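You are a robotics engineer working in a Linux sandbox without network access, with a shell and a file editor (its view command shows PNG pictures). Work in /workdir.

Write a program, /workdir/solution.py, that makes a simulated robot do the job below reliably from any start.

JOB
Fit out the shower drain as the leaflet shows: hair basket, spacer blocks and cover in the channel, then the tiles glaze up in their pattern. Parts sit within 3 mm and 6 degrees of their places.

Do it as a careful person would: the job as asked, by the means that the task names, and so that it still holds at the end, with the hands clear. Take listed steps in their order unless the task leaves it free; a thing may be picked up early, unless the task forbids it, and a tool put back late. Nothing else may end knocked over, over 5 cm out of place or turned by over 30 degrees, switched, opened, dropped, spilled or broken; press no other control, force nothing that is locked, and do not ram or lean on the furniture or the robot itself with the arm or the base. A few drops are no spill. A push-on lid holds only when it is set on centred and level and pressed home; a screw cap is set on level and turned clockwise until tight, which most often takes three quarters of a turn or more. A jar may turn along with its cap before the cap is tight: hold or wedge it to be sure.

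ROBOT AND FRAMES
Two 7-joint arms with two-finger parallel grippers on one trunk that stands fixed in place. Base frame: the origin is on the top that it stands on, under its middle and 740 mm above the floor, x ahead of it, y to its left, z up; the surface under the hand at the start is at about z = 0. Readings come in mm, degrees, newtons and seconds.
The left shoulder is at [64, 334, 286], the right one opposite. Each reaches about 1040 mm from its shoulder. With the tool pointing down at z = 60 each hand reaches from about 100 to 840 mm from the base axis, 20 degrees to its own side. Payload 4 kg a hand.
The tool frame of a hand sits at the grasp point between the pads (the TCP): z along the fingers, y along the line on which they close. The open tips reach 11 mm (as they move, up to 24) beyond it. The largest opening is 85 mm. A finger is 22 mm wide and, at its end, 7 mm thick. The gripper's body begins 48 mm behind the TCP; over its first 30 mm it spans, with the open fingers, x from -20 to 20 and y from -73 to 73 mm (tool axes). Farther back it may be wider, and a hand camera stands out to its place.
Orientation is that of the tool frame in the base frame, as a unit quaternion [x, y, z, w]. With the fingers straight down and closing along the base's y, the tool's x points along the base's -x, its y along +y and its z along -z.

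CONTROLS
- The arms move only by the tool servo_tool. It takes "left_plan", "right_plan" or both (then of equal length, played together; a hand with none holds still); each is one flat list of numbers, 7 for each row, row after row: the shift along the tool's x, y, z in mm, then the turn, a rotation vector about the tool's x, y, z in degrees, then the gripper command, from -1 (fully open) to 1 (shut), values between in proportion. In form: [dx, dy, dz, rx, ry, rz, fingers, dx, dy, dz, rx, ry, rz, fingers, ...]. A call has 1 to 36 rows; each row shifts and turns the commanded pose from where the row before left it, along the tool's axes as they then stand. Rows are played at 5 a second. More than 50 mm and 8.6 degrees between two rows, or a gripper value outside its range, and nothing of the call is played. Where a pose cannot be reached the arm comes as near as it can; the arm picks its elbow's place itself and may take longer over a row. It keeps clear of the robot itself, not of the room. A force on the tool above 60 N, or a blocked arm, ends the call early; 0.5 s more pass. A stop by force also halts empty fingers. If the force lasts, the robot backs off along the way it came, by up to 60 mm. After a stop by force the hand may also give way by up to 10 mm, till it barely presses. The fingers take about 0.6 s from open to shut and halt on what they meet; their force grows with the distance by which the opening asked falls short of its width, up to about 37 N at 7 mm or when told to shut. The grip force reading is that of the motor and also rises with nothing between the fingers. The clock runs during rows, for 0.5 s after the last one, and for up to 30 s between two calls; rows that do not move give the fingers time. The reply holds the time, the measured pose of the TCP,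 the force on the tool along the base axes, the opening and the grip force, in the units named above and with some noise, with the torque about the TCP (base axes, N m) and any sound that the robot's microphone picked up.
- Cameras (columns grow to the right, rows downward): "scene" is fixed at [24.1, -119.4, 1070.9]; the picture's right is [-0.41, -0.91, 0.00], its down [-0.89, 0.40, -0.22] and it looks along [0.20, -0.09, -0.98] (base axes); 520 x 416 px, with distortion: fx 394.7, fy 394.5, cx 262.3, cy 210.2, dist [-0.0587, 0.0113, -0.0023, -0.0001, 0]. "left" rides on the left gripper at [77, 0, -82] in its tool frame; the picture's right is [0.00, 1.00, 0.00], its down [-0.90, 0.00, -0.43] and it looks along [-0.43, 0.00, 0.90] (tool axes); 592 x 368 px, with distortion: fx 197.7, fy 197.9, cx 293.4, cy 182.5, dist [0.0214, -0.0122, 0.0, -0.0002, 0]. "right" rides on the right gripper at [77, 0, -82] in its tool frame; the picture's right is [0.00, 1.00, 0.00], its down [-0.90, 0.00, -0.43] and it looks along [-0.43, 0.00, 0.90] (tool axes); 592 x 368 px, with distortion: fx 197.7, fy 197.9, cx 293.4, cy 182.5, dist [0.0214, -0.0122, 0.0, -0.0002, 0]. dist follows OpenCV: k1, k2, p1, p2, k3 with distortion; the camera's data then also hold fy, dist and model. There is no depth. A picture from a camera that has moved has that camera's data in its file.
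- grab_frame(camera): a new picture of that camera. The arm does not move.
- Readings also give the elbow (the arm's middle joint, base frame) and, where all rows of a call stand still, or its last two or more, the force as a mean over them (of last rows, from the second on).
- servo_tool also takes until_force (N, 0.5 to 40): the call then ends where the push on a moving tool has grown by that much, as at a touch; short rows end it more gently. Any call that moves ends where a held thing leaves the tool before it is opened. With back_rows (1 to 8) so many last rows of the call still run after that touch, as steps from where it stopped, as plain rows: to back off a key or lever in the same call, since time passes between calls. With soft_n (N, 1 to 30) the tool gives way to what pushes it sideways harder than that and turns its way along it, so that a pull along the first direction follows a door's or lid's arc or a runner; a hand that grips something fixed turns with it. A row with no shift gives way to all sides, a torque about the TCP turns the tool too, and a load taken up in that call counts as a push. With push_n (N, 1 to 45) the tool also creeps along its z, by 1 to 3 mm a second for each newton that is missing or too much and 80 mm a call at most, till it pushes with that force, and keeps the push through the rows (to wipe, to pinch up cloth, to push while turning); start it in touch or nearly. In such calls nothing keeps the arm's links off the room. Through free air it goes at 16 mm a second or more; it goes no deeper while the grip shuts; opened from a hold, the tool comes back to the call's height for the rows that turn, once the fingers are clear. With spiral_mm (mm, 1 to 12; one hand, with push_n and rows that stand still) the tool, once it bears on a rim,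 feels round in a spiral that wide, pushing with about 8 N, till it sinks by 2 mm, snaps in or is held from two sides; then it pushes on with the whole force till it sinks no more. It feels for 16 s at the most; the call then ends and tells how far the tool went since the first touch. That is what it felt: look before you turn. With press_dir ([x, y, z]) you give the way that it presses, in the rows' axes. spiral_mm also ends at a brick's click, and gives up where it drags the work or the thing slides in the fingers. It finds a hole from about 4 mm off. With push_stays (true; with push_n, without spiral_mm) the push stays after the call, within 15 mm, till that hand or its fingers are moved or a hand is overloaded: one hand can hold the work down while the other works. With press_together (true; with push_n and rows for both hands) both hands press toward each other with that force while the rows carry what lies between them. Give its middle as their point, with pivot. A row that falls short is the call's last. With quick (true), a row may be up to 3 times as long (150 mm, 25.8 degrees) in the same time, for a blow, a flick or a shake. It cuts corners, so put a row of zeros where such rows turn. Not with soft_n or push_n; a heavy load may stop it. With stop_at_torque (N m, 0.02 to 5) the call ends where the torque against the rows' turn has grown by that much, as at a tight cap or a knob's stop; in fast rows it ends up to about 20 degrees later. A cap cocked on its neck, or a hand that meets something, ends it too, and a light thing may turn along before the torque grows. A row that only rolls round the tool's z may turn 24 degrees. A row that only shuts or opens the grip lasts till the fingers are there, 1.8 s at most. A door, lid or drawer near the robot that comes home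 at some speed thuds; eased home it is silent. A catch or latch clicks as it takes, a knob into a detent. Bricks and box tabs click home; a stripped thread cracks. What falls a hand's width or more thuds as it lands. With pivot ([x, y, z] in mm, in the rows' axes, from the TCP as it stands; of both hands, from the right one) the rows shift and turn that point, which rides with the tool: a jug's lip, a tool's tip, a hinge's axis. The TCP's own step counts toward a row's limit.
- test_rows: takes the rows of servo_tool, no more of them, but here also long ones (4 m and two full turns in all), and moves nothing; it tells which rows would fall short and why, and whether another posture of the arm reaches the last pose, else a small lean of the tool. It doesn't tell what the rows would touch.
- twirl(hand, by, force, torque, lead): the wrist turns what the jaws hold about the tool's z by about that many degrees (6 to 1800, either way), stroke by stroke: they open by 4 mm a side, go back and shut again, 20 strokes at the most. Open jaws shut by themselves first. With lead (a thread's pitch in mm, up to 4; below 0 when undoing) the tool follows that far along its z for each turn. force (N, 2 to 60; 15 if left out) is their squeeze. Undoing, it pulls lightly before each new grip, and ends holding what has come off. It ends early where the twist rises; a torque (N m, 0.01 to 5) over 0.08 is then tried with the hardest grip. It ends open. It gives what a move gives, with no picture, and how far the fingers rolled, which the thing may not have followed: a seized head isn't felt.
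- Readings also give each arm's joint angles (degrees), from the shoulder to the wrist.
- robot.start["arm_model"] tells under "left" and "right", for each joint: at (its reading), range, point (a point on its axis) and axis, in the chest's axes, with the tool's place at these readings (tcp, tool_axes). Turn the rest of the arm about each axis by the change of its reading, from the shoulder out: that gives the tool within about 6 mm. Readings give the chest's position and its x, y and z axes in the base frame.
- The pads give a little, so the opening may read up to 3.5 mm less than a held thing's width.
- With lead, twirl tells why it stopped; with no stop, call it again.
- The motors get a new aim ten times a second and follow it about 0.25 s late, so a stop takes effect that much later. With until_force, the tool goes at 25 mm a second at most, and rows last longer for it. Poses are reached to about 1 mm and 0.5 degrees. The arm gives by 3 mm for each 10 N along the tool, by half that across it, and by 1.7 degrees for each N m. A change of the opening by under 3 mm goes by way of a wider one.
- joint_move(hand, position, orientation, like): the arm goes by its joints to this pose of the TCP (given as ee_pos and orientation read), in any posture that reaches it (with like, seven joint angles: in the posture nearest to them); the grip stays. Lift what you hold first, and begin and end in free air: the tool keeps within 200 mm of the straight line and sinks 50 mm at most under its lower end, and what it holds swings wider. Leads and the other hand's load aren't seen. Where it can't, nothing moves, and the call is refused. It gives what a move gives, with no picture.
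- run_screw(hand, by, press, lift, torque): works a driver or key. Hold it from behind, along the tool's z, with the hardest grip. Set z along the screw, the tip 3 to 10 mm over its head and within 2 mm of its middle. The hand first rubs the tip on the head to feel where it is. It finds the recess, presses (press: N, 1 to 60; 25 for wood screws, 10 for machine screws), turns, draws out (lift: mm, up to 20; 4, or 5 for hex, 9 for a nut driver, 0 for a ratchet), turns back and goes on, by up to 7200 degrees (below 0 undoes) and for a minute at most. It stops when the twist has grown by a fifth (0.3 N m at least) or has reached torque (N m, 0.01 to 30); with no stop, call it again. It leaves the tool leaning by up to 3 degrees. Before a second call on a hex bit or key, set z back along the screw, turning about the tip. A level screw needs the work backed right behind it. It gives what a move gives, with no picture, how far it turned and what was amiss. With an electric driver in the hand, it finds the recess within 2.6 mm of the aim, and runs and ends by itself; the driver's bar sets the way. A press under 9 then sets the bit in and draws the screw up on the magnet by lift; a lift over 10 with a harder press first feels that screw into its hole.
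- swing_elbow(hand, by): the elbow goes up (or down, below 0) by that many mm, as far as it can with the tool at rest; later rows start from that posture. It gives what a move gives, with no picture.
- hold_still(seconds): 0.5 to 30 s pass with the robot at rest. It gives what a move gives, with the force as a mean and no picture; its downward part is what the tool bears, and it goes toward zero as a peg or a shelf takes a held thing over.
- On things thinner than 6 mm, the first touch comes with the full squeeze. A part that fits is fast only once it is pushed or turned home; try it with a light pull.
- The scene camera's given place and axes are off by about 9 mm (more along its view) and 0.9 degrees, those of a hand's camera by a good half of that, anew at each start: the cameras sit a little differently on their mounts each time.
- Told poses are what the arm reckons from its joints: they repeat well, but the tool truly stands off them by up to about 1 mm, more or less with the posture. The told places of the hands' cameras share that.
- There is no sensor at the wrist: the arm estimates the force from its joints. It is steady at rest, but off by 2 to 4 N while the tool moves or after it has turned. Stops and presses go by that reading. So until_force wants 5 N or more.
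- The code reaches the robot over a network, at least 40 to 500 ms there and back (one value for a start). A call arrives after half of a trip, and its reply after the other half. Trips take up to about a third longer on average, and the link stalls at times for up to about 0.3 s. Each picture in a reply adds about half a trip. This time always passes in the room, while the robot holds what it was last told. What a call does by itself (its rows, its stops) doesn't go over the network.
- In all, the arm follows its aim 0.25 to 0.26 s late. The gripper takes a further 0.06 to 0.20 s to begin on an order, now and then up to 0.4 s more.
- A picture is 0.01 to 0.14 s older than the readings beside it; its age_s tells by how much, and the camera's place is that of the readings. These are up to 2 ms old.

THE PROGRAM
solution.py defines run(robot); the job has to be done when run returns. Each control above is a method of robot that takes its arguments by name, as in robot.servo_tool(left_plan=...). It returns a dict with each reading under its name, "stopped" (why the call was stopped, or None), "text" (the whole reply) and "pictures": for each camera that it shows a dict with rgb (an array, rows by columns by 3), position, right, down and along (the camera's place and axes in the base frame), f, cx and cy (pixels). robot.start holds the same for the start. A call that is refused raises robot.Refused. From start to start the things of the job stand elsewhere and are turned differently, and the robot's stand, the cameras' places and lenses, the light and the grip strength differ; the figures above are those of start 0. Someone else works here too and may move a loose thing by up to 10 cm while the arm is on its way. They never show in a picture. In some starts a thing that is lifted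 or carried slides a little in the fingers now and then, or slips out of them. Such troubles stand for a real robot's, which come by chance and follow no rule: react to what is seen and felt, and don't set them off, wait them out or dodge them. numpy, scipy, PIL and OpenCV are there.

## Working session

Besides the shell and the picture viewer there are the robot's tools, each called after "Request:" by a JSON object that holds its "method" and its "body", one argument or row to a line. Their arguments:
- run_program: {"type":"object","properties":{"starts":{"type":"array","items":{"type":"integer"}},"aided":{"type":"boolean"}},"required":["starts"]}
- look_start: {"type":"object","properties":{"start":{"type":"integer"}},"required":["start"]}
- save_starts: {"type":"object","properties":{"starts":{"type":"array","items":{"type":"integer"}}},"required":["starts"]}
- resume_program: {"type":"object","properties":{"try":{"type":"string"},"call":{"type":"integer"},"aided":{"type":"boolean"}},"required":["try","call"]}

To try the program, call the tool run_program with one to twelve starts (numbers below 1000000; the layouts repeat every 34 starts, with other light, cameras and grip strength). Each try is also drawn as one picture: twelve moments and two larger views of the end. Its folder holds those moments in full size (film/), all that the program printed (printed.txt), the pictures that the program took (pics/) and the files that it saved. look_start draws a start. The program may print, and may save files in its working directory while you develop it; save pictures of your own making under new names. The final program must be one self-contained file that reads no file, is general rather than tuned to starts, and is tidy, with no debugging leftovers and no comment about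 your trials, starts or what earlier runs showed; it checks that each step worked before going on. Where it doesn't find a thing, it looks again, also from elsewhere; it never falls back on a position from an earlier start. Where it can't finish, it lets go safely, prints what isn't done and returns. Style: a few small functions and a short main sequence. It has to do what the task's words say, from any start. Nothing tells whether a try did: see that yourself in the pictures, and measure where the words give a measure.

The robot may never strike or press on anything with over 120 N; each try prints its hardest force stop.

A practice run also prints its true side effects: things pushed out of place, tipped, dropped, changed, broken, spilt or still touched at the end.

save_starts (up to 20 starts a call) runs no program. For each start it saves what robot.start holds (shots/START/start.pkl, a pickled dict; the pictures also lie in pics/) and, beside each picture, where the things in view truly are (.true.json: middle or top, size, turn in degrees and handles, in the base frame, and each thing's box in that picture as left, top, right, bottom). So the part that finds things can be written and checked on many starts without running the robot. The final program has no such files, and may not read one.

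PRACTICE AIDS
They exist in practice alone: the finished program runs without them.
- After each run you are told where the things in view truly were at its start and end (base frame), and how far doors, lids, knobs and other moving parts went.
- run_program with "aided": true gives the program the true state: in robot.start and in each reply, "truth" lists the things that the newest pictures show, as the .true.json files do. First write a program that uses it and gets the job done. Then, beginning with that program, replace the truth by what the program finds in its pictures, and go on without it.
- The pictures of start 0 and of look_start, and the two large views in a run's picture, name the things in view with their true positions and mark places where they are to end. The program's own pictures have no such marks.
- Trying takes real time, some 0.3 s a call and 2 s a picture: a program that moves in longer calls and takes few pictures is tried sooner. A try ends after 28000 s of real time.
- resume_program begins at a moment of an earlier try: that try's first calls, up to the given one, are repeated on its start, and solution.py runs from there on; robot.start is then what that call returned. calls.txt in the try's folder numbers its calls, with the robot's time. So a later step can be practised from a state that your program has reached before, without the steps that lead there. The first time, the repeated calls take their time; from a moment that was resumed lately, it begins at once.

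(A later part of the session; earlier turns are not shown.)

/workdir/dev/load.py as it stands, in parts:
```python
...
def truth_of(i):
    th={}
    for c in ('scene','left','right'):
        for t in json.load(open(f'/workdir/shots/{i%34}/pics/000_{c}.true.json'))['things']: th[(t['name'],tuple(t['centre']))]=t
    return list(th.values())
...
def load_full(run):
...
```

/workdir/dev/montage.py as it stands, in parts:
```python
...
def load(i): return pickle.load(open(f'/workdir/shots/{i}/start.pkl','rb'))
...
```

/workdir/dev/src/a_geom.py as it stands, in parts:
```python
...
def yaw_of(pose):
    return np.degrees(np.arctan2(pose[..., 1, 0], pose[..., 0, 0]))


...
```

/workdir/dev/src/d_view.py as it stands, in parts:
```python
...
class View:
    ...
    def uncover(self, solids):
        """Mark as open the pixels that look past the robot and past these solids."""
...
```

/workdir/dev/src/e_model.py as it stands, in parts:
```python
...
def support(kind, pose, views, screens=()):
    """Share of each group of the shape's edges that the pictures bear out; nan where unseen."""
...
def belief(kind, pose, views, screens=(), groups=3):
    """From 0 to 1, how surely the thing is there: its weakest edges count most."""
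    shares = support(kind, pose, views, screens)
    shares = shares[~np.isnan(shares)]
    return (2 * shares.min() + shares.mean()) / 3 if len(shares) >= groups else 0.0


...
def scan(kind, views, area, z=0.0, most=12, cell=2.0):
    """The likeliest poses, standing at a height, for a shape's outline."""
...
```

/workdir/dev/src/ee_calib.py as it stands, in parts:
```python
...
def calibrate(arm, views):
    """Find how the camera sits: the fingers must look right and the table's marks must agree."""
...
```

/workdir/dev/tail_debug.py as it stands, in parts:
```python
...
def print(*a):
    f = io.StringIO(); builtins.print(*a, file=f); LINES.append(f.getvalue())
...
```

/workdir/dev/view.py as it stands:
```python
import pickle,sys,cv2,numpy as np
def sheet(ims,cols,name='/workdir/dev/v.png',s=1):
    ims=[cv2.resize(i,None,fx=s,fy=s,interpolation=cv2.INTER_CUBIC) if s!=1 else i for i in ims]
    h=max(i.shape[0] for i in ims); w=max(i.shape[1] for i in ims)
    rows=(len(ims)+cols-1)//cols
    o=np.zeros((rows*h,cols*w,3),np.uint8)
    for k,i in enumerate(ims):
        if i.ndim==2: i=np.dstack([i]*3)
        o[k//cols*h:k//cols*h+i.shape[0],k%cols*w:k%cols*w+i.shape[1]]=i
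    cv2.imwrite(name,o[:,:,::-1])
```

```bash
cd /workdir && cat dev/src/ee_calib.py dev/src/f_scene.py dev/src/g_plan.py
```

```text
# ---------------------------------------------------------------- camera calibration

TIP_Z = 10.5
FINGERS = Kind('fingers', [point for y in (42.5, -42.5) for point in
                           line((-11, y, TIP_Z - 22), (-11, y, TIP_Z - 1), (0, 0, -1))
                           + line((-10, y, TIP_Z), (8, y, TIP_Z), (0, 0, -1))], [], 0)


def finger_offset(views):
    """How far the open fingers seem to stand off their place, in the tool's frame."""
    offsets = []
    for view in map(copy, views):
        view.open = view.framed
        pose = fit(FINGERS, view.tool, [view], (6, 6, 6, 0, 0, 0), rounds=18)
        offsets.append((inv(view.tool) @ pose)[:3, 3])
    return np.median(offsets, 0)


def table_features(view):
    """Places, rays and descriptions of marks in the table top."""
    x, y = view.tool[:2, 3]
    frame, size = ground((x - 350, x + 350, y - 350, y + 350), 0, 1.0)
    mask = cv2.erode(np.uint8(bare_table(view, frame, size)[0]), np.ones((11, 11)))
    grey = cv2.cvtColor(view.from_above(frame, size), cv2.COLOR_RGB2GRAY)
    keys, looks = cv2.SIFT_create(contrastThreshold=0.008).detectAndCompute(grey, mask)
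    spots = apply(frame, np.reshape([(*key.pt, 0) for key in keys], (-1, 3)))
    return view.tool, spots, apply(inv(view.camera), spots), looks


def calibrate(arm, views):
    """Find how the camera sits: the fingers must look right and the table's marks must agree."""
    arm.mount = shift(*-finger_offset(views)) @ arm.mount
    features, pairs = [f for f in map(table_features, views) if len(f[1]) > 5], []
    for k, (a, spots_a, rays_a, looks_a) in enumerate(features):
        for b, spots_b, rays_b, looks_b in features[:k]:
            matches = cv2.BFMatcher(crossCheck=True).match(looks_a, looks_b)
            i, j, unlike = np.array([(m.queryIdx, m.trainIdx, m.distance) for m in matches], int).T
            keep = (unlike < 250) & (np.linalg.norm(spots_a[i] - spots_b[j], axis=1) < 45)
            pairs.append((a, rays_a[i[keep]], b, rays_b[j[keep]]))

    def turned(angles):
        return from_steps((0, 0, TIP_Z, *angles)) @ shift(z=-TIP_Z) @ arm.mount

    def on_table(camera, rays):
        rays = rays @ camera[:3, :3].T
        return camera[:2, 3] - rays[:, :2] * camera[2, 3] / rays[:, 2:]

    def misses(angles):
        mount = turned(angles)
        return np.concatenate([(on_table(a @ mount, p) - on_table(b @ mount, q)).ravel()
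                               for a, p, b, q in pairs] + [angles / 2])

    angles = np.zeros(3)
    for scale in (5.0, 0.7):
        angles = least_squares(misses, angles, loss='cauchy', f_scale=scale).x
    arm.mount = turned(angles)


# ---------------------------------------------------------------- the scene

STOCK = [(CHANNEL, '', 1), (COVER, '', 1), (BASKET, '', 1), (SPACER, '', 2)]
STOCK += [(TILE, colour, 2) for colour in GLAZES]
PARK = {'right': shift(200, -620, 380) @ pointing_down(90),
        'left': shift(340, 300, 400) @ pointing_down(90)}
SURVEY = {'right': [(360, -100, 0, 0), (400, -430, -40, -10), (230, -560, -110, 0),
                    (320, -300, -90, -10), (170, -130, -130, 0), (330, -250, 120, 0),
                    (170, -520, 120, -10)],
          'left': [(380, 200, 10, 0), (330, 30, 90, -10), (170, 130, 150, 0), (300, 150, -110, -10)]}
REACH = (-150, 750, -800, 500)
OFFSETS = [flat(0, 0), flat(-40, 30, 0, 25), flat(30, -40, -30, -25)]
SURVEY_Z, LOW_THINGS, TALL_THINGS = 330.0, 80.0, 280.0
SURE, LIKELY = 0.5, 0.35


class Scene:
    """The arms and what is known of the things on the table."""

    def __init__(self, robot):
        self.robot, self.shared = robot, dict(robot.start)
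        self.arms = {hand: Arm(robot, hand, self.shared) for hand in SIDE}
        self.things, self.spots, self.ceiling = [], [], TALL_THINGS

    def every(self, kind, colour=''):
        return [thing for thing in self.things if thing.kind is kind and thing.colour == colour]

    def solids(self, *without):
        return [solid for thing in self.things if thing not in without for solid in thing.solids]

    def around(self, part, pose):
        """The solids near a part at a pose, without those that it stands on or in."""
        below = pose[:3, 3] - np.outer(np.arange(0, 70, 3), UP)
        return [solid for solid in self.solids(part) if 0 < solid.distance(below).min() < 350]

    def tall(self):
        return [solid for leaflet in self.every(LEAFLET) for solid in leaflet.solids]

    def look(self, arm):
        picture = self.robot.grab_frame(camera=arm.hand)['pictures'][arm.hand]
        idle = self.arms[other(arm.hand)]
        view = View(arm, picture, POST + arm_solids(arm.hand, arm.joints)[:2]
                    + arm_solids(idle.hand, idle.joints))
        view.uncover(self.tall())
        return view

    def move(self, arm, goal, load=None):
        """Take the tool to a pose through free air; tell whether it came there."""
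        balls = hand_balls(max(arm.asked, arm.opening))
        if load:
            points = apply(inv(arm.tool), load.points[::2])
            balls = np.r_[balls, np.c_[points, np.zeros(len(points))]]
        idle = self.arms[other(arm.hand)]
        solids = (POST + self.tall() + arm_solids(idle.hand, idle.joints)
                  + [box(2000, 2000, -100, self.ceiling)])
        posture, room = inverse(arm.hand, goal)
        postures = room > 0 and route(arm.hand, arm.joints, posture, balls, solids)
        return bool(postures) and follow(arm, postures)

    def park(self, arm):
        return self.move(arm, PARK[arm.hand])

    def travel(self, arm, goal, load=None):
        if not (self.park(self.arms[other(arm.hand)]) and self.move(arm, goal, load)):
            raise Trouble(f'the {arm.hand} hand did not get through')


def candidates(scene, kind, views, area, spread, z=0.0, most=14):
    """Things of a kind that the views show, each with its belief, the surest first."""
    screens, found = scene.solids(), []
    for pose in scan(kind, views, area, z, most):
        pose = fit(kind, pose, views, spread, screens)
        sure = belief(kind, pose, views, screens)
        if sure > SURE:
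            colour = colour_of(pose, views, screens) if kind is TILE else ''
            found.append((sure, Thing(kind, pose, colour)))
    return sorted(found, key=lambda entry: -entry[0])


def stands_free(scene, thing):
    """Whether the upper half of a thing is clear of all that is known."""
    points = thing.points[np.tile(LATTICE[:, 2] >= 0, len(thing.solids))]
    return all(solid.distance(points).min() > -2.5 for solid in scene.solids(thing))


def take_stock(scene, views):
    """Add what the views show of the wanted things; tell the names of those still missing."""
    found, missing = {}, []
    for kind, colour, count in [(LEAFLET, '', 2)] + STOCK:
        if kind not in found and len(scene.every(kind, colour)) < count:
            found[kind] = (candidates(scene, kind, views, REACH, kind.spread(2)) if kind is not LEAFLET
                           else candidates(scene, kind, views, (200, *REACH[1:]), (2, 8, 0, 0, 0, 0.6), most=40))
        for _, thing in found.get(kind, []):
            if (thing.colour == colour and len(scene.every(kind, colour)) < count
                    and stands_free(scene, thing)):
                scene.things.append(thing)
        if kind is LEAFLET:
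            for view in views:
                view.uncover(scene.tall())
        missing += [Thing(kind, None, colour).name] * (count - len(scene.every(kind, colour)))
    return missing


def overview(scene, offset):
    """Pictures of the whole table from both hands."""
    views = []
    for hand, stations in SURVEY.items():
        arm = scene.arms[hand]
        scene.park(scene.arms[other(hand)])
        for x, y, yaw, tilt in stations:
            if scene.move(arm, shift(x, y, SURVEY_Z) @ pointing_down(yaw, tilt) @ offset):
                views.append(scene.look(arm))
    return views


def survey(scene):
    """Calibrate the hand cameras and find everything, looking again for what is missing."""
    for arm in scene.arms.values():
        if arm.tool[2, 3] < SURVEY_Z:
            arm.slide(shift(z=SURVEY_Z - arm.tool[2, 3]) @ arm.tool, 40)
    views = []
    for offset in OFFSETS:
        views += overview(scene, offset)
        for arm in scene.arms.values():
            calibrate(arm, [view for view in views if view.arm is arm])
        for view in views:
            view.uncover(scene.tall())
        missing = take_stock(scene, views)
        if not missing:
            break
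    else:
        raise Trouble('not found: ' + ', '.join(missing))
    scene.ceiling = LOW_THINGS
    places = [thing.pose[:2, 3] for thing in scene.things if thing.kind is not LEAFLET]
    between = np.round([(a + b) / 2 for a in places for b in places], -1)
    scene.spots = between[np.unique(between // 45, axis=0, return_index=True)[1]]


# ---------------------------------------------------------------- choosing how to move a part

TILTS = np.array([0, -10, 10, -17, 17, -24, 24, -31, 31, -38, 38])
TILT_COST = (TILTS / np.where(TILTS < 0, 25, 21)) ** 2
RELAY_COST, DRAG_COST, PLAY, HOVER_Z = 3.0, 4.0, 10.0, 100.0


@dataclass
class Way:
    """One hand's way of taking a part to a pose; without a width it drags the part."""
    cost: float
    hand: str = ''
    width: float = 0.0
    hold: np.ndarray = None     # the tool in the part's frame
    start: np.ndarray = None
    goal: np.ndarray = None
    final: bool = False
    up: tuple = UP              # the line along which the hand comes and goes

    def lift(self, height):
        return shift(*np.multiply(self.up, height))

    @property
    def slack(self):
        """Ones for the shifts and the turn that the fingers leave free, in the part's axes."""
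        closing = np.round(abs(self.hold[:3, 1]))
        return np.r_[1 - closing, closing]


def headroom(pose):
    """The height that lifts a part over all that lies about."""
    return max(HOVER_Z - pose[2, 3], 35)


def awkwardness(hand, tools, opening, solids):
    """A cost for each path of tool poses (first axis), infinite where the arm cannot take it."""
    q, room = inverse(hand, tools)
    room = room.min(0)
    parked = arm_solids(other(hand), inverse(other(hand), PARK[other(hand)])[0])
    gap = np.zeros(room.shape)
    gap[room > 2] = clearance(hand, q[:, room > 2], hand_balls(opening), POST + parked + solids).min(0)
    cost = 3 / room.clip(2) + 8 / (gap.clip(0) + 1) + abs(q[0, ..., 6]) / 400
    return np.where(gap > 1, cost, np.inf)


def holds(grip, width, turns):
    """Tool poses in a part's frame, for each tilt about the closing line and each turn."""
    slope = np.sin(np.radians(TILTS))[:, None]
    return (turn('z', turns) @ grip @ shift(14 * slope, 0, 11 * abs(slope))
            @ pointing_down(0, TILTS[:, None]) @ shift(z=-tip_reach(width)))


def efforts(scene, part, pose, turns):
    """Cost of holding a part at a pose, by grip, hand, tilt and turn."""
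    path = shift(z=np.linspace(0, headroom(pose), 5))[:, None, None] @ pose
    solids = scene.around(part, pose)
    return TILT_COST[:, None] / 2 + [
        [awkwardness(hand, path @ holds(grip, width, turns), width + PLAY, solids) for hand in SIDE]
        for grip, width in part.kind.grips]


def room_for(scene, part, pose):
    """The gap between a part at a pose and all else."""
    solids = POST + scene.solids(part) + [arm_solids(hand, np.zeros(7))[0] for hand in SIDE]
    points = Thing(part.kind, pose).points
    return min(solid.distance(points).min() for solid in solids)


def free_spots(scene, part):
    """Poses on the table at which a part can be set down for a change of grip."""
    yaws = np.arange(0, max(part.kind.symmetry, 1), 45)
    poses = [flat(x, y, 0, yaw) for x, y in scene.spots for yaw in yaws]
    return [pose for pose in poses if room_for(scene, part, pose) > 22]


def carry(kind, start, here, turns, goal, there, seats):
    """The easiest way between two poses with these efforts."""
    costs = here.min(-1) + there.min(-1)
    grip, hand, tilt = choice = np.unravel_index(costs.argmin(), costs.shape)
    place, width = kind.grips[grip]
    return Way(costs.min(), list(SIDE)[hand], width, holds(place, width, [0])[tilt, 0],
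               start @ turn('z', turns[here[choice].argmin()]),
               goal @ turn('z', seats[there[choice].argmin()]))


def touches(part):
    """Poses of a shut hand whose lowest corner is on the part, and lines to come along."""
    lean, toward, spin = np.reshape(np.meshgrid(np.arange(0, 50, 8), np.arange(0, 360, 30),
                                                np.arange(0, 360, 30)), (3, -1))
    axes = pointing_down(toward, lean) @ turn('z', spin + toward)
    corner = np.clip(-8 * axes[:, 2, :2], -1, 1) * (11, 7)
    tools = shift(*apply(part.pose, [part.kind.touch])[0]) @ axes @ shift(*-corner.T, -tip_reach(0))
    ups = np.r_[np.tile(UP, (len(tools), 1)), axes[:, :3, 2] / axes[:, 2:3, 2]]
    return np.r_[tools, tools], ups, np.r_[lean, lean + 1]


def drags(scene, part, onward, random):
    """Ways to slide a part to where it is easier to grip; `onward` rates such a pose."""
    goals = []
    for heading in np.radians(np.arange(0, 360, 30)):
        needed = min(4, room_for(scene, part, part.pose) - 0.5)
        for length in (20, 40, 60, 90, 120, 150):
            step = shift(length * np.cos(heading), length * np.sin(heading))
            goal = step @ part.pose
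            if (room_for(scene, part, goal) < needed
                    or np.linalg.norm(scene.spots - goal[:2, 3], axis=1).min() > 50):
                break
            goals.append((onward(goal) + length / 60 + 10 / (room_for(scene, part, goal) + 3), step))
    goals = sorted((goal for goal in goals if goal[0] < np.inf), key=lambda goal: goal[0])[:12]
    tools, ups, leans = touches(part)
    rise = shift(*np.moveaxis(np.multiply.outer(np.linspace(0, HOVER_Z, 7), ups), -1, 0)) @ tools
    solids = scene.around(part, part.pose)
    for hand in SIDE if goals else ():
        start = awkwardness(hand, rise, 0, solids) + (leans / 25) ** 2 + random(len(tools))
        best = np.argsort(start)[:60]
        for rest, step in goals if start.min() < np.inf else ():
            across = from_steps(np.outer((0.25, 0.5, 0.75), to_steps(step)))[:, None] @ tools[best]
            costs = start[best] + awkwardness(hand, np.r_[across, step @ rise[:, best]], 0, solids)
            k = best[costs.argmin()]
            yield Way(DRAG_COST + costs.min() / 2 + rest, hand, 0, inv(part.pose) @ tools[k],
                      part.pose, step @ part.pose, up=ups[k])


def plan(scene, part, target, doubt):
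    """The next step toward a target: carry it there, change the grip first, or drag it free.

    `doubt` shuffles the choice, so that a step that failed is tried in another way.
    """
    kind, generator = part.kind, np.random.default_rng(doubt)
    turns = np.arange(0, 360, kind.symmetry or 30)
    seats = turns[::2] if kind is TILE else turns

    def random(shape):
        return min(doubt, 3) * generator.random(shape)

    def finish(pose, costs):
        return carry(kind, pose, costs, turns, target, there, seats)

    def onward(pose):
        costs = efforts(scene, part, pose, turns)
        return min(finish(pose, costs).cost, costs.min() + RELAY_COST + 2)

    here, there = efforts(scene, part, part.pose, turns), efforts(scene, part, target, seats)
    here += random(here.shape)
    there += random(there.shape) / 2 + 1.5 * TILT_COST[:, None]
    there[1:] = np.inf
    best = finish(part.pose, here)
    best.final = True
    for spot in free_spots(scene, part) if best.cost > here.min() + RELAY_COST else ():
        between = efforts(scene, part, spot, turns)
        way = carry(kind, part.pose, here, turns, spot, between, turns)
        way.cost += (finish(spot, between).cost + RELAY_COST + apart(spot, target) / 1000
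                     + random(None))
        best = min(best, way, key=lambda way: way.cost)
    if kind.touch and abs(part.pose[2, 3]) < 3 and best.cost > there.min() + DRAG_COST + 2:
        best = min([best, *drags(scene, part, onward, random)], key=lambda way: way.cost)
    if np.isinf(best.cost):
        raise Trouble(f'no hand can bring the {part.name}')
    return best
```

```bash
cd /workdir && cat dev/src/h_act.py dev/tail_debug.py dev/load.py dev/t26.py dev/t9.py dev/show.py
```

```text
# ---------------------------------------------------------------- looking closely

@dataclass
class Step:
    """A part, the thing that it goes on, and its pose on that."""
    part: Thing
    base: Thing
    seat: np.ndarray

    @property
    def target(self):
        return self.base.pose @ self.seat

    @property
    def done(self):
        error, kind = inv(self.target) @ self.part.pose, self.part.kind
        period = kind.symmetry or 1
        twist = abs((yaw_of(error) + period / 2) % period - period / 2)
        return (np.linalg.norm(error[:2, 3]) < (1.5 if kind is COVER else 2.4) and twist < 4
                and abs(error[2, 3]) < 2 and error[2, 2] > np.cos(np.radians(5)))


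def recognise(scene, thing, views, spread):
    """Correct a thing's pose by pictures; tell whether they bear it out."""
    screens = scene.solids(thing)
    pose = locate(thing.kind, thing.pose, views, spread, screens)
    seen = belief(thing.kind, pose, views, screens, groups=1) > LIKELY
    if seen:
        thing.pose = pose
    return seen


def look_round(scene, centre, sides, distances, hands=tuple(SIDE)):
    """Take pictures of a place from several sides, one by one."""
    yaw, tilt, distance = np.reshape(np.meshgrid(np.arange(0, 360, 30), (0, -20, 20), distances),
                                     (3, -1))
    tools = shift(*centre) @ pointing_down(yaw, tilt) @ shift(-30, 0, -distance)
    solids = scene.tall() + [box(2000, 2000, -100, LOW_THINGS + 10)]
    costs = np.array([awkwardness(hand, tools[None], WIDE_OPEN, solids) for hand in hands])
    costs += abs(tilt) / 20 + distance / 200
    for _ in range(sides):
        hand, k = np.unravel_index(costs.argmin(), costs.shape)
        arm = scene.arms[hands[hand]]
        if costs.min() < np.inf and scene.park(scene.arms[other(arm.hand)]):
            arm.fingers(WIDE_OPEN)
            if scene.move(arm, tools[k]):
                yield scene.look(arm)
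        costs[:, np.cos(np.radians(yaw - yaw[k])) > 0.4] += 100
        costs[hand] -= 1


def gauge(scene, base, hands=tuple(SIDE)):
    """Measure what parts go on with each hand, for the two hands' reckonings differ a little."""
    views = []
    for hand in sorted(hands, key=lambda hand: apart(scene.arms[hand].tool, base.pose)):
        views = list(look_round(scene, (*base.pose[:2, 3], RIM_Z), 3, (80, 130), [hand]))
        if recognise(scene, base, views, base.kind.spread(1.5)):
            base.gauged[hand] = base.pose
    return views


def search(scene, step, views, area):
    """The likeliest pose of a part: in its seat, astray on the channel or on the table."""
    kind, screens = step.part.kind, scene.solids()
    pose = fit(kind, step.target, views, kind.spread(1.5), screens)
    if belief(kind, pose, views, screens, groups=1 if kind is BASKET else 3) > SURE + 0.1:
        return pose
    corners = scene.every(CHANNEL)[0].points[:, :2]
    on_channel = np.c_[corners.min(0) - 40, corners.max(0) + 40].ravel()
    found = candidates(scene, kind, views, area, kind.spread(2))
    for place, z in [(area, 0)] + [(on_channel, z) for z in (FLOOR_Z, 55, 65, 75)]:
        found += [(sure - 0.05, thing) for sure, thing
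                  in candidates(scene, kind, views, place, kind.spread(3, 4, 3), z, most=6)]
    found = [(sure, thing.pose) for sure, thing in found
             if thing.colour == step.part.colour and stands_free(scene, thing)]
    return max(found, key=lambda entry: entry[0], default=(0, None))[1]


def find_again(scene, step):
    """Look for a part round its last known place, round its seat, and over the whole table."""
    part, views = step.part, []
    x, y = part.pose[:2, 3]
    searches = [(lambda: look_round(scene, (x, y, 0), 3, (170, 250)),
                 (x - 250, x + 250, y - 250, y + 250)),
                (lambda: look_round(scene, step.target[:3, 3], 2, (110, 190)), REACH)]
    searches += [(lambda offset=offset: overview(scene, offset), REACH) for offset in OFFSETS[:2]]
    scene.things.remove(part)
    try:
        for pictures, area in searches:
            views += pictures()
            pose = search(scene, step, views, area)
            if pose is not None:
                part.pose = pose
                return
    finally:
        scene.things.append(part)
    raise Trouble(f'the {part.name} is nowhere to be seen')


# ---------------------------------------------------------------- handling the parts

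NUDGES = [(0, 0), (1.4, 0), (-1.4, 0), (0, 1.3), (0, -1.3)]
ENTRY = {BASKET: 34, SPACER: 10, COVER: 2, TILE: 4.5}


def holding(arm, way):
    return way.width - 5 < arm.opening < way.width + 4


def withdraw(arm, way):
    """Lift the hand clear of all that lies about."""
    tips = arm.tool @ shift(z=tip_reach(arm.opening))
    arm.slide(way.lift(max(HOVER_Z + 6 - tips[2, 3], 1)) @ arm.tool, 15)


def approach(scene, arm, part, way):
    """Come down to just over a part, and look at it twice on the way."""
    part.pose = way.start
    arm.fingers(way.width and way.width + PLAY)
    scene.travel(arm, way.lift(headroom(part.pose)) @ part.pose @ way.hold)
    for height in (22, 9):
        view = scene.look(arm)
        hidden = any(solid.hides(view.camera[:3, 3], part.points).mean() > 0.3 for solid in POST)
        if not (hidden or recognise(scene, part, [view], part.kind.spread(1.5))):
            raise Trouble(f'the {part.name} is not where it was')
        if not arm.steer(way.lift(height) @ part.pose @ way.hold, 5, until_force=10):
            raise Trouble(f'the way down to the {part.name} is blocked')


def drag(scene, arm, part, way):
    """Press on a part with the shut fingers and slide it along the table."""
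    stroke = way.goal @ inv(way.start)
    approach(scene, arm, part, way)
    arm.steer(way.lift(-3) @ part.pose @ way.hold, 2, until_force=5)
    arm.slide(stroke @ arm.tool, 4, push_n=7, press_dir=(-arm.tool[2, :3]).tolist())
    part.pose = stroke @ part.pose
    withdraw(arm, way)
    if not recognise(scene, part, [scene.look(arm)], part.kind.spread(4)):
        raise Trouble(f'the {part.name} did not follow the fingers')


def pick_up(scene, arm, part, way):
    """Grip a part and lift it; gives its pose in the tool's frame."""
    approach(scene, arm, part, way)
    if not arm.steer(part.pose @ way.hold, 3, until_force=7):
        raise Trouble(f'the fingers do not get round the {part.name}')
    arm.fingers(way.width - 10)
    offset = from_steps(way.slack * to_steps(way.hold @ inv(arm.tool) @ part.pose))
    if holding(arm, way):
        withdraw(arm, way)
    else:
        arm.fingers(way.width + PLAY)
    if not holding(arm, way):
        raise Trouble(f'the {part.name} is not in the fingers')
    return inv(way.hold) @ offset


def check_grip(scene, arm, part, way, gripped):
    """See whether a held part has slid; gives its pose in the tool's frame, and the picture."""
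    part.pose = arm.tool @ gripped
    if not holding(arm, way):
        raise Trouble(f'the {part.name} slipped out')
    view, kind = scene.look(arm), part.kind
    pose = locate(kind, part.pose, [view], kind.spread(1.5, 1.5, 1.5) * way.slack, [])
    slid = to_steps(inv(part.pose) @ pose)
    if np.linalg.norm(slid[:3]) < 2 and np.linalg.norm(slid[3:]) < 4:
        pose = fit(kind, part.pose, [view], kind.spread(0.7) * way.slack)
    part.pose = pose
    return inv(arm.tool) @ pose, view


def put_down(scene, arm, step, way, gripped):
    """Bring a held part over its place and lower it till it sits."""
    part, base = step.part, step.base
    seat, entry = inv(base.pose) @ way.goal, ENTRY[part.kind] if way.final else 0
    base.pose = base.gauged.get(arm.hand, base.pose)

    def over(height, nudge=(0, 0)):
        return shift(z=height) @ base.pose @ seat @ shift(*nudge) @ inv(in_hand)

    in_hand, part.pose = gripped, arm.tool @ gripped
    arrived = scene.move(arm, over(headroom(way.goal)), part)
    in_hand, view = check_grip(scene, arm, part, way, gripped)
    if way.final and part.kind is not COVER:
        base.pose = fit(base.kind, base.pose, [view], base.kind.spread(0.5), scene.solids(base))
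    if not (arrived and arm.steer(over(entry + 12), 5, until_force=10)):
        raise Trouble(f'the way to the place of the {part.name} is blocked')
    for nudge in NUDGES if way.final else NUDGES[:1]:
        in_hand, _ = check_grip(scene, arm, part, way, gripped)
        for height in (6, 3.5, 1.5):
            arm.steer(over(entry + height, nudge), 2)
        arm.steer(over(-2, nudge), 1.3, until_force=5)
        part.pose = arm.tool @ in_hand
        if holding(arm, way) and arm.tool[2, 3] - over(0)[2, 3] < (1.5 if way.final else 5):
            part.pose = flat(*part.pose[:2, 3], way.goal[2, 3], yaw_of(part.pose))
            return
        arm.slide(shift(z=10) @ arm.tool, 4)
    raise Trouble(f'the {part.name} does not go down into its place')


def let_go(arm, way):
    """Ease off, open the fingers a little and rise."""
    arm.slide(arm.tool)
    arm.fingers(way.width + 8)
    arm.slide(shift(z=25) @ arm.tool, 6)


def put_back(scene, arm, part, way, gripped, origin):
    """Set a held part down where it was taken from."""
    withdraw(arm, way)
    part.pose = arm.tool @ gripped
    scene.move(arm, shift(z=headroom(origin)) @ origin @ inv(gripped), part)
    drop = (arm.tool @ gripped)[2, 3] - origin[2, 3]
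    arm.slide(shift(z=-drop - 2) @ arm.tool, 4, until_force=6)
    part.pose = arm.tool @ gripped
    let_go(arm, way)


def carry_over(scene, arm, step, way):
    """Take a part to the way's goal; if it will not go there, put it back."""
    part = step.part
    gripped = pick_up(scene, arm, part, way)
    origin = part.pose
    try:
        put_down(scene, arm, step, way, gripped)
    except Trouble:
        if holding(arm, way):
            put_back(scene, arm, part, way, gripped, origin)
        raise
    let_go(arm, way)
    if not recognise(scene, part, [scene.look(arm)], part.kind.spread(0.7)):
        raise Trouble(f'the {part.name} is not seen where it was put')


# ---------------------------------------------------------------- the job

def leaflet_steps(scene):
    """The steps in the leaflet's order."""
    channel, cover = scene.every(CHANNEL)[0], scene.every(COVER)[0]
    steps = [Step(scene.every(BASKET)[0], channel, shift(z=BASKET_Z))]
    steps += [Step(spacer, channel, flat(side * PIN_X, 0, FLOOR_Z, 90))
              for spacer, side in zip(scene.every(SPACER), (1, -1))]
    steps += [Step(cover, channel, shift(z=COVER_Z))]
    steps += [Step(tile, cover, shift(side * (rank + 0.5) * CELL_PITCH, 0, CELL_FLOOR))
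              for rank, colour in enumerate(GLAZES)
              for tile, side in zip(scene.every(TILE, colour), (1, -1))]
    return steps


def fit_in(scene, step):
    """Bring a part to its seat, whatever it takes in grips, drags and fresh looks."""
    doubt = 0
    if not step.base.gauged:
        gauge(scene, step.base)
    for _ in range(10):
        if step.done:
            return
        way = plan(scene, step.part, step.target, doubt)
        arm = scene.arms[way.hand]
        try:
            if way.width:
                carry_over(scene, arm, step, way)
            else:
                drag(scene, arm, step.part, way)
            withdraw(arm, way)
        except Trouble:
            doubt += 1
            withdraw(arm, way)
            find_again(scene, step)
    if not step.done:
        raise Trouble(f'the {step.part.name} does not sit in its place')


def inspect(scene, steps):
    """Look over the tiled cover and set right what is amiss."""
    tiling = [step for step in steps if step.part.kind is TILE]
    views = gauge(scene, tiling[0].base, ['right'])
    for step in tiling:
        if not recognise(scene, step.part, views, TILE.spread(1)):
            find_again(scene, step)
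    for step in tiling:
        fit_in(scene, step)


def run(robot):
    scene = Scene(robot)
    try:
        survey(scene)
        steps = leaflet_steps(scene)
        for step in steps:
            fit_in(scene, step)
        inspect(scene, steps)
    except Trouble as trouble:
        print(f'Not finished: {trouble}.')
    for arm in scene.arms.values():
        scene.park(arm)


# ================================================================ dev hooks
import pickle, time, traceback
np.set_printoptions(precision=2, suppress=True, linewidth=200)
LOG = []; STATE = {}
def P6(T): return '(%.1f %.1f %.1f | %.1f)' % (*T[:3, 3], yaw_of(T))
def T_(): return '%6.1f' % STATE['scene'].shared['t']
_Scene_init = Scene.__init__
def _init(self, robot): _Scene_init(self, robot); STATE['scene'] = self
Scene.__init__ = _init
_View_init = View.__init__
def _vinit(self, arm, picture, blockers):
    _View_init(self, arm, picture, blockers); sc = STATE['scene']; self.number = len(LOG)
    LOG.append(dict(hand=arm.hand, pic=picture, shared={k: v for k, v in sc.shared.items() if k not in ('pictures', 'truth', 'text')}, mount=arm.mount.copy(),
                    things=[(t.kind.name, t.colour, t.pose.copy()) for t in sc.things], fits=[]))
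View.__init__ = _vinit
def note(scene, thing, view, before, ok):
    LOG[view.number]['fits'].append((thing.kind.name, before, thing.pose.copy(), ok, None, [(t.kind.name, t.pose.copy()) for t in scene.things if t is not thing]))
_recognise = recognise
def recognise(scene, thing, views, *a, **k):
    before = thing.pose.copy(); ok = _recognise(scene, thing, views, *a, **k)
    s = support(thing.kind, thing.pose, views, scene.solids(thing))
    print(T_(), ' v' + ','.join(str(v.number) for v in views), views and views[0].arm.hand[0], thing.name, ok, P6(thing.pose), 'd', to_steps(inv(before) @ thing.pose)[[0, 1, 5]], s)
    for v in views: note(scene, thing, v, before, ok)
    return ok
_check_grip = check_grip
def check_grip(scene, arm, part, way, gripped):
    in_hand, view = _check_grip(scene, arm, part, way, gripped); d = to_steps(inv(gripped) @ in_hand)
    print(T_(), ' v%d' % view.number, 'held', part.name, P6(part.pose), 'SLID' if abs(d[2]) > .01 else '', d[way.slack > 0], 'b %.2f' % belief(part.kind, part.pose, [view], (), 1))
    note(scene, part, view, arm.tool @ gripped, True)
    return in_hand, view
_put_down = put_down
def put_down(scene, arm, step, way, gripped):
    try: _put_down(scene, arm, step, way, gripped)
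    finally:
        g = step.base.gauged.get(arm.hand, step.base.pose)
        print(T_(), 'DOWN', step.part.name, 'foot %.1f' % ((arm.tool @ gripped)[2, 3] - way.goal[2, 3]), 'base moved', to_steps(inv(g) @ step.base.pose)[[0, 1, 5]])
_call = Arm.call
def _acall(self, control, aim, **arguments):
    ok = _call(self, control, aim, **arguments); sh = self.shared
    if 'position' not in arguments or not ok:
        print(T_(), '   ', self.hand[0], 'ok ' if ok else 'NO ', self.tool[:3, 3], 'miss', self.tool[:3, 3] - aim[:3, 3], 'op %.1f' % self.opening, 'F', self.reading('wrist_force'), (sh['stopped'] or '')[:90], 'G' if 'until_force' in arguments else '')
    return ok
Arm.call = _acall
_plan = plan
def plan(scene, part, target, doubt):
    c = _plan(scene, part, target, doubt)
    print(T_(), 'PLAN', part.name, P6(part.pose), '->', P6(c.goal), c.hand, 'tilt %.0f lean %.0f cost %.1f' % (np.degrees(np.arcsin(-c.hold[2, 0])), np.degrees(np.arccos(min(1,-c.hold[2, 2]))), c.cost), getattr(c, 'width', ''), getattr(c, 'final', ''), 'doubt', doubt)
    return c
_survey = survey
def survey(scene):
    _survey(scene); print(T_(), 'surveyed', len(LOG))
    for t in scene.things: print('found', t.name, P6(t.pose))
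_Trouble_init = Trouble.__init__
def _tinit(self, *a): _Trouble_init(self, *a); print(T_(), 'TROUBLE', *a)
Trouble.__init__ = _tinit
_done = Step.done.fget
def done(self):
    ok = _done(self); e = inv(self.target) @ self.part.pose
    if np.linalg.norm(e[:3, 3]) < 20: print(T_(), 'SEAT', self.part.name, ok, e[:3, 3], 'yaw %.1f tip %.1f' % ((yaw_of(e) + 45) % 90 - 45, np.degrees(np.arccos(min(1, e[2, 2])))))
    return ok
Step.done = property(done)
_find_again = find_again
def find_again(scene, step):
    _find_again(scene, step); part = step.part; print(T_(), 'FOUND', part.name, P6(part.pose), part.pose[2, :3])
import builtins, io
LINES = []
def print(*a):
    f = io.StringIO(); builtins.print(*a, file=f); LINES.append(f.getvalue())
_run = run
def run(robot):
    try: _run(robot)
    except Exception: print('CRASH', traceback.format_exc()[-900:])
    finally:
        pickle.dump(LOG, open('full.pkl', 'wb'))
        sc = STATE['scene']
        if sc.every(CHANNEL): print('channel', P6(sc.every(CHANNEL)[0].pose), 'views', len(LOG), 't', T_())
        open('dbg.txt', 'w').write(''.join(LINES))
        builtins.print(''.join(l for l in LINES if any(k in l for k in ('TROUBLE', 'CRASH', 'Not fin', 'SLID', 'views')))[:700])
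import pickle,sys,glob,json,time
sys.path.insert(0,'/workdir/dev')
from view import sheet
exec(''.join(open(f).read() for f in sorted(glob.glob('/workdir/dev/src/*.py'))))
def truth_of(i):
    th={}
    for c in ('scene','left','right'):
        for t in json.load(open(f'/workdir/shots/{i%34}/pics/000_{c}.true.json'))['things']: th[(t['name'],tuple(t['centre']))]=t
    return list(th.values())
def load_survey(path):
    log=pickle.load(open(path,'rb')); shared=dict(log[0][2]); arms={h:Arm(None,h,shared) for h in SIDE}; V=[]
    for h,pic,sh,tr in log:
        shared.update(sh)
        V.append(View(arms[h],pic,POST+arm_solids(h,arms[h].joints)[:2]+arm_solids(other(h),arms[other(h)].joints)))
    return arms,V
def draw(view,items,crop=None,mask=True,screens=()):
    im=view.rgb.copy()
    if mask: im[view.open==0]=im[view.open==0]//2+np.uint8([60,0,60])
    for kind,pose in items:
        e,_=visible(kind,pose,view,screens)
        if len(e):
            for p in view.pixels(apply(pose,e[:,:3])): cv2.circle(im,(int(p[0]*16),int(p[1]*16)),10,(255,0,0) if kind is not SPACER else (0,0,255),-1,cv2.LINE_AA,4)
    return im[::-1,::-1]
np.set_printoptions(precision=2,suppress=True,linewidth=200)
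def survey_of(st):
    import os
    arms,V=load_survey(sorted(glob.glob(f'/workdir/runs/*_start{st}/log.pkl'))[-1]); f=f'/workdir/dev/mount{st}.pkl'
    if not os.path.exists(f):
        for h in SIDE: calibrate(arms[h],[v for v in V if v.arm.hand==h])
        pickle.dump({h:arms[h].mount for h in SIDE},open(f,'wb'))
    m=pickle.load(open(f,'rb'))
    for h in SIDE: arms[h].mount=m[h]
    for v in V: v.uncover([])
    return arms,V
KINDS={k.name:k for k in (TILE,SPACER,BASKET,COVER,CHANNEL,LEAFLET)}
def load_full(run):
    log=pickle.load(open(f'/workdir/runs/{run}/full.pkl','rb')); shared=dict(log[0]['shared']); V=[]; arms={}
    for h in SIDE:
        e=[e for e in log if e['hand']==h][0]; shared.update(e['shared']); shared['pictures']={h:e['pic']}; arms[h]=Arm(None,h,shared)
    for e in log:
        shared.update(e['shared']); h=e['hand']
        v=View(arms[h],e['pic'],POST+arm_solids(h,arms[h].joints)[:2]+arm_solids(other(h),arms[other(h)].joints)); v.entry=e; V.append(v)
        if np.ndim(e['mount'])==2: arms[h].mount=e['mount']
    for v in V: v.uncover([s for k,c,p in v.entry['things'] if k=='leaflet' for s in Thing(LEAFLET,p).solids])
    return arms,V
def show_fits(v,crop=None):
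    im=v.rgb.copy(); im[v.open==0]=im[v.open==0]//2+np.uint8([40,0,40])
    for name,before,after,ok,a,others in v.entry['fits']:
        sc=[s for k,p in others for s in Thing(KINDS[k],p).solids]
        e,_=visible(KINDS[name],after,v,sc)
        if len(e):
            for p in v.pixels(apply(after,e[:,:3])): cv2.circle(im,(int(p[0]*16),int(p[1]*16)),14,(255,0,0) if ok else (255,0,255),-1,cv2.LINE_AA,4)
    im=np.ascontiguousarray(im[::-1,::-1]); 
    return im if crop is None else im[crop[0]:crop[1],crop[2]:crop[3]]
def plot(xs,curves,title='',w=260,h=220,lo=0,hi=255,marks=()):
    im=np.full((h,w,3),255,np.uint8); X=lambda x:(x-xs[0])/(xs[-1]-xs[0])*(w-1)
    for x in range(int(np.ceil(xs[0])),int(xs[-1])+1):
        cv2.line(im,(int(X(x)),0),(int(X(x)),h),(150,150,150) if x%5==0 else (228,228,228))
        if x%5==0: cv2.putText(im,str(x),(int(X(x))+1,h-4),0,.4,(0,0,0))
    for m in marks: cv2.line(im,(int(X(m)),15),(int(X(m)),h-15),(255,0,255))
    for c,col in zip(curves,[(220,0,0),(0,150,0),(0,0,220),(0,0,0)]):
        cv2.polylines(im,[np.int32(np.c_[X(xs),h-1-(np.array(c)-lo)/(hi-lo)*(h-1)]*16)],False,col,1,cv2.LINE_AA,4)
    cv2.putText(im,title,(3,12),0,.42,(0,0,0)); cv2.rectangle(im,(0,0),(w-1,h-1),(0,0,0)); return im
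exec(open('/workdir/dev/load.py').read())
for run in sys.argv[1:]:
    arms,V=load_full(run); V=V[:11]
    for h in SIDE: calibrate(arms[h],[v for v in V if v.arm.hand==h])
    sc=Scene.__new__(Scene); sc.things=[]
    for v in V: v.uncover([])
    t=time.time(); c=candidates(sc,LEAFLET,V,(200,*REACH[1:]),(2,8,0,0,0,.6),most=40)
    print(run,[('%.2f'%s,th.pose[:2,3]) for s,th in c])
    for p in (flat(494,237),): print(support(LEAFLET,p,V),[ (q[:2,3]) for q in scan(LEAFLET,V,(200,*REACH[1:]),0,40) if abs(q[1,3]-237)<40 and abs(q[0,3]-494)<15])
    print(take_stock(sc,V),'%.0fs'%(time.time()-t))
    print(' '.join('%s %.2f'%(th.name[:8],belief(th.kind,th.pose,V,sc.solids(th))) for th in sc.things))
exec(open('/workdir/dev/load.py').read())
class R: pass
def truth_scene(st):
    r=R(); r.start=pickle.load(open(f'/workdir/shots/{st}/start.pkl','rb')); sc=Scene(r); tr=truth_of(st)
    jet={22:(594,237),29:(594,237)}.get(st) or [t for t in tr if t['name']=='jet leaflet'][0]['centre']
    sc.things.append(Thing(CHANNEL,flat(jet[0]-299,jet[1]-620,0,90)))
    sc.things.append(Thing(LEAFLET,flat(jet[0]-100,jet[1])))
    for t in tr:
        P=flat(*t['centre'][:2],0,t['yaw']); n=t['name']
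        if n=='drain leaflet': sc.things.append(Thing(LEAFLET,P@turn('z',90)@shift(-100)))
        if n=='drain cover': sc.things.append(Thing(COVER,P))
        if n=='hair basket': sc.things.append(Thing(BASKET,P))
        if n=='spacer block': sc.things.append(Thing(SPACER,P@turn('z',90)))
        if 'tile' in n: sc.things.append(Thing(TILE,P,n.split()[0]))
    places = [thing.pose[:2, 3] for thing in sc.things if thing.kind is not LEAFLET]
    between = np.round([(a + b) / 2 for a in places for b in places], -1)
    sc.spots = between[np.unique(between // 45, axis=0, return_index=True)[1]]
    sc.ceiling=LOW_THINGS
    return sc
if __name__=='__main__':
  for st in (map(int,sys.argv[1:]) if sys.argv[1:] else range(34)):
    sc=truth_scene(st); C=sc.things[0].pose; t=time.time()
    jobs=[(sc.every(BASKET)[0],C@shift(z=12))]+[(p,C@flat(s*PIN_X,0,46,90)) for p,s in zip(sc.every(SPACER),(1,-1))]+[(sc.every(COVER)[0],C@shift(z=60))]
    for k,c in enumerate(GLAZES): jobs+=[(p,C@shift(s*(k+.5)*49,0,63)) for p,s in zip(sc.every(TILE,c),(1,-1))]
    out=f'{st:2d} {C[:2,3]} '
    for p,T in jobs:
        out+=' '+p.name[0].upper()+':'
        for i in range(3):
            try: c=plan(sc,p,T,0)
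            except Trouble: out+='FAIL'; break
            tilt=np.degrees(np.arcsin(-c.hold[2,0])); out+=(f'{c.hand[0]}{tilt:.0f}' if c.width else f'DRAG[{c.hand[0]}{np.degrees(np.arccos(-c.hold[2,2])):.0f} {np.int32(c.goal[:2,3]-p.pose[:2,3])} {c.cost:.0f}]')+('x' if c.width==58 else '')+('' if c.final else '>'); p.pose=c.goal
            if c.final: break
        p.pose=T
    print(out,'%.1fs'%(time.time()-t))
exec(open('/workdir/dev/load.py').read())
arms,V=load_full(sys.argv[1]); ims=[]
full='f' in sys.argv[2:]
for k in [a for a in sys.argv[2:] if a!='f']:
    im=np.ascontiguousarray(show_fits(V[int(k)],None if full else (120,736,312,872))); cv2.putText(im,k,(5,30),0,1,(0,255,255),2); ims.append(im)
sheet(ims,2 if full else 3,s=0.62 if full else 0.85)
```

```bash
cd /workdir && cat > dev/t27.py <<'EOF'
exec(open('/workdir/dev/load.py').read())
for run in sys.argv[1:]:
    st=int(run.split('start')[1])
    arms,V=load_full(run); V=V[:11]
    for h in SIDE: calibrate(arms[h],[v for v in V if v.arm.hand==h])
    for v in V: v.uncover([])
    tr=[(t['name'],t['centre'],t['yaw']) for t in truth_of(st) if 'leaflet' in t['name']]
    print(run,tr)
    S=scan(LEAFLET,V,(200,*REACH[1:]),0,40)
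    for k,p in enumerate(S):
        out=[]
        for q in (fit(LEAFLET,p,V,(2,8,0,0,0,.6)),fit(LEAFLET,p,V,(2,20,0,0,0,1)),fit(LEAFLET,p,V,(2,4,0,0,0,.6))):
            out.append((belief(LEAFLET,q,V),q))
        if max(o[0] for o in out)>0.38:
            print(k,p[:2,3],'%.1f'%yaw_of(p),[('%.2f'%b,q[:2,3].round(1).tolist(),round(yaw_of(q),1),support(LEAFLET,q,V)[:4].round(2).tolist()) for b,q in out])
EOF
python3 dev/t27.py 009_start8 009_start19 008_start6 009_start17 009_start32
```

```text
009_start8 [('drain leaflet', [579.0, -348.0, 133.0], -94.0), ('jet leaflet', [594.0, 237.0, 133.0], -90.0)]
0 [ 480. -342.] -3.8 [('0.85', [480.1, -341.0], np.float64(-3.8), [0.94, 0.91, 0.85, 0.83]), ('0.85', [480.1, -341.0], np.float64(-3.8), [0.94, 0.91, 0.86, 0.84]), ('0.85', [480.1, -341.0], np.float64(-3.8), [0.94, 0.91, 0.86, 0.83])]
2 [494. 240.] 0.3 [('0.30', [493.7, 252.0], np.float64(0.2), [0.93, 0.13, 0.92, 0.57]), ('0.30', [493.7, 252.0], np.float64(0.2), [0.93, 0.13, 0.92, 0.57]), ('0.80', [493.8, 235.6], np.float64(0.4), [0.84, 0.96, 0.96, 0.76])]
4 [ 482. -314.] -3.8 [('0.85', [480.1, -340.9], np.float64(-3.8), [0.94, 0.91, 0.86, 0.84]), ('0.85', [480.1, -340.9], np.float64(-3.8), [0.94, 0.91, 0.86, 0.84]), ('0.21', [481.0, -327.1], np.float64(-3.7), [0.95, 0.06, 0.81, 0.21])]
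5 [ 478. -370.] -3.8 [('0.19', [477.7, -377.5], np.float64(-3.8), [0.77, 0.11, 0.87, 0.05]), ('0.85', [480.1, -341.0], np.float64(-3.8), [0.94, 0.91, 0.86, 0.83]), ('0.18', [477.7, -377.4], np.float64(-3.8), [0.77, 0.11, 0.88, 0.05])]
7 [ 484. -286.] -3.8 [('0.85', [480.1, -340.9], np.float64(-3.8), [0.94, 0.91, 0.85, 0.83]), ('0.85', [480.1, -340.9], np.float64(-3.8), [0.94, 0.91, 0.85, 0.84]), ('0.17', [483.9, -282.9], np.float64(-3.7), [0.88, 0.04, 0.68, 0.15])]
11 [ 486. -254.] -3.8 [('0.17', [483.9, -282.9], np.float64(-3.6), [0.88, 0.04, 0.68, 0.15]), ('0.84', [480.1, -340.9], np.float64(-3.8), [0.94, 0.91, 0.85, 0.82]), ('0.15', [486.1, -248.7], np.float64(-3.7), [0.85, 0.03, 0.53, 0.14])]
009_start19 [('jet leaflet', [594.0, 237.0, 133.0], -90.0), ('drain leaflet', [592.0, -318.0, 133.0], -90.0)]
0 [ 492. -308.] 0.3 [('0.86', [491.6, -317.4], np.float64(0.3), [0.92, 0.93, 0.94, 0.84]), ('0.86', [491.6, -317.4], np.float64(0.3), [0.92, 0.92, 0.94, 0.84]), ('0.85', [491.6, -317.4], np.float64(0.3), [0.92, 0.92, 0.94, 0.83])]
008_start6 [('drain leaflet', [535.0, -151.0, 133.0], -88.0), ('jet leaflet', [544.0, 337.0, 133.0], -90.0)]
13 [ 436. -172.] 1.3 [('0.60', [435.0, -153.5], np.float64(1.6), [0.75, 0.92, 0.73, 0.54]), ('0.60', [435.0, -153.5], np.float64(1.6), [0.75, 0.92, 0.73, 0.54]), ('0.21', [435.3, -164.8], np.float64(1.6), [0.7, 0.46, 0.72, 0.07])]
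14 [442. 346.] 0.3 [('0.84', [443.0, 336.6], np.float64(0.0), [0.9, 0.97, 0.87, 0.82]), ('0.84', [443.0, 336.6], np.float64(0.0), [0.9, 0.97, 0.88, 0.81]), ('0.84', [443.0, 336.6], np.float64(0.0), [0.9, 0.97, 0.88, 0.81])]
15 [ 434. -128.] 1.3 [('0.60', [435.0, -153.4], np.float64(1.6), [0.74, 0.89, 0.73, 0.54]), ('0.60', [435.0, -153.4], np.float64(1.6), [0.74, 0.89, 0.72, 0.54]), ('0.60', [435.0, -153.4], np.float64(1.6), [0.74, 0.89, 0.72, 0.54])]
009_start17 [('drain leaflet', [594.0, -293.0, 133.0], -90.0), ('jet leaflet', [594.0, 237.0, 133.0], -90.0)]
0 [ 494. -294.] 0.3 [('0.82', [494.0, -293.2], np.float64(-0.0), [0.92, 0.92, 0.96, 0.78]), ('0.82', [494.0, -293.2], np.float64(-0.0), [0.92, 0.91, 0.96, 0.78]), ('0.82', [494.0, -293.2], np.float64(-0.0), [0.92, 0.92, 0.96, 0.78])]
1 [494. 242.] 0.3 [('0.75', [493.5, 235.9], np.float64(0.3), [0.93, 0.96, 0.98, 0.68]), ('0.76', [493.5, 235.9], np.float64(0.3), [0.93, 0.96, 0.98, 0.69]), ('0.75', [493.5, 235.8], np.float64(0.3), [0.93, 0.96, 0.98, 0.68])]
15 [ 494. -142.] 0.3 [('0.52', [493.8, -150.7], np.float64(-0.1), [0.98, 0.54, 0.44, 0.71]), ('0.52', [493.8, -150.7], np.float64(-0.1), [0.98, 0.54, 0.44, 0.71]), ('0.52', [493.8, -150.7], np.float64(-0.1), [0.98, 0.54, 0.44, 0.72])]
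18 [ 494. -108.] 0.3 [('0.14', [493.8, -117.1], np.float64(0.0), [0.97, 0.06, 0.42, 0.02]), ('0.52', [493.8, -150.7], np.float64(-0.1), [0.98, 0.53, 0.45, 0.71]), ('0.16', [493.8, -112.5], np.float64(0.0), [0.97, 0.15, 0.41, 0.05])]
20 [494. 100.] 0.3 [('0.19', [494.0, 76.2], np.float64(0.0), [0.44, 0.22, 0.97, 0.07]), ('0.51', [494.3, 127.2], np.float64(0.2), [0.41, 0.47, 0.98, 0.92]), ('0.20', [494.0, 90.2], np.float64(0.1), [0.42, 0.1, 0.97, 0.12])]
009_start32 [('drain leaflet', [579.0, -300.0, 133.0], -89.0), ('jet leaflet', [594.0, 237.0, 133.0], -90.0)]
4 [494. 242.] 0.3 [('0.81', [493.5, 235.8], np.float64(0.1), [0.9, 0.97, 0.97, 0.77]), ('0.81', [493.5, 235.9], np.float64(0.1), [0.9, 0.97, 0.98, 0.77]), ('0.82', [493.6, 235.9], np.float64(0.1), [0.9, 0.97, 0.98, 0.78])]
5 [ 478. -294.] 1.3 [('0.78', [478.5, -300.9], np.float64(0.9), [0.87, 0.89, 0.88, 0.74]), ('0.78', [478.5, -300.9], np.float64(0.9), [0.87, 0.89, 0.88, 0.75]), ('0.78', [478.5, -300.9], np.float64(0.9), [0.87, 0.88, 0.88, 0.74])]
8 [ 480. -332.] 1.3 [('0.78', [478.5, -300.9], np.float64(0.9), [0.87, 0.89, 0.87, 0.75]), ('0.78', [478.5, -300.9], np.float64(0.9), [0.87, 0.89, 0.87, 0.75]), ('0.17', [479.0, -337.7], np.float64(1.0), [0.71, 0.11, 0.94, 0.03])]
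33 [476. -82.] 0.3 [('0.38', [476.2, -160.4], np.float64(0.9), [0.9, 0.29, 0.36, 0.74]), ('0.38', [476.2, -160.4], np.float64(0.9), [0.89, 0.28, 0.36, 0.74]), ('0.11', [475.4, -89.1], np.float64(0.8), [0.89, 0.07, 0.07, 0.03])]
```

```bash
cd /workdir && python3 dev/show.py 009_start8 0 1 2 3 7 8 f
```

```text
(no output)
```

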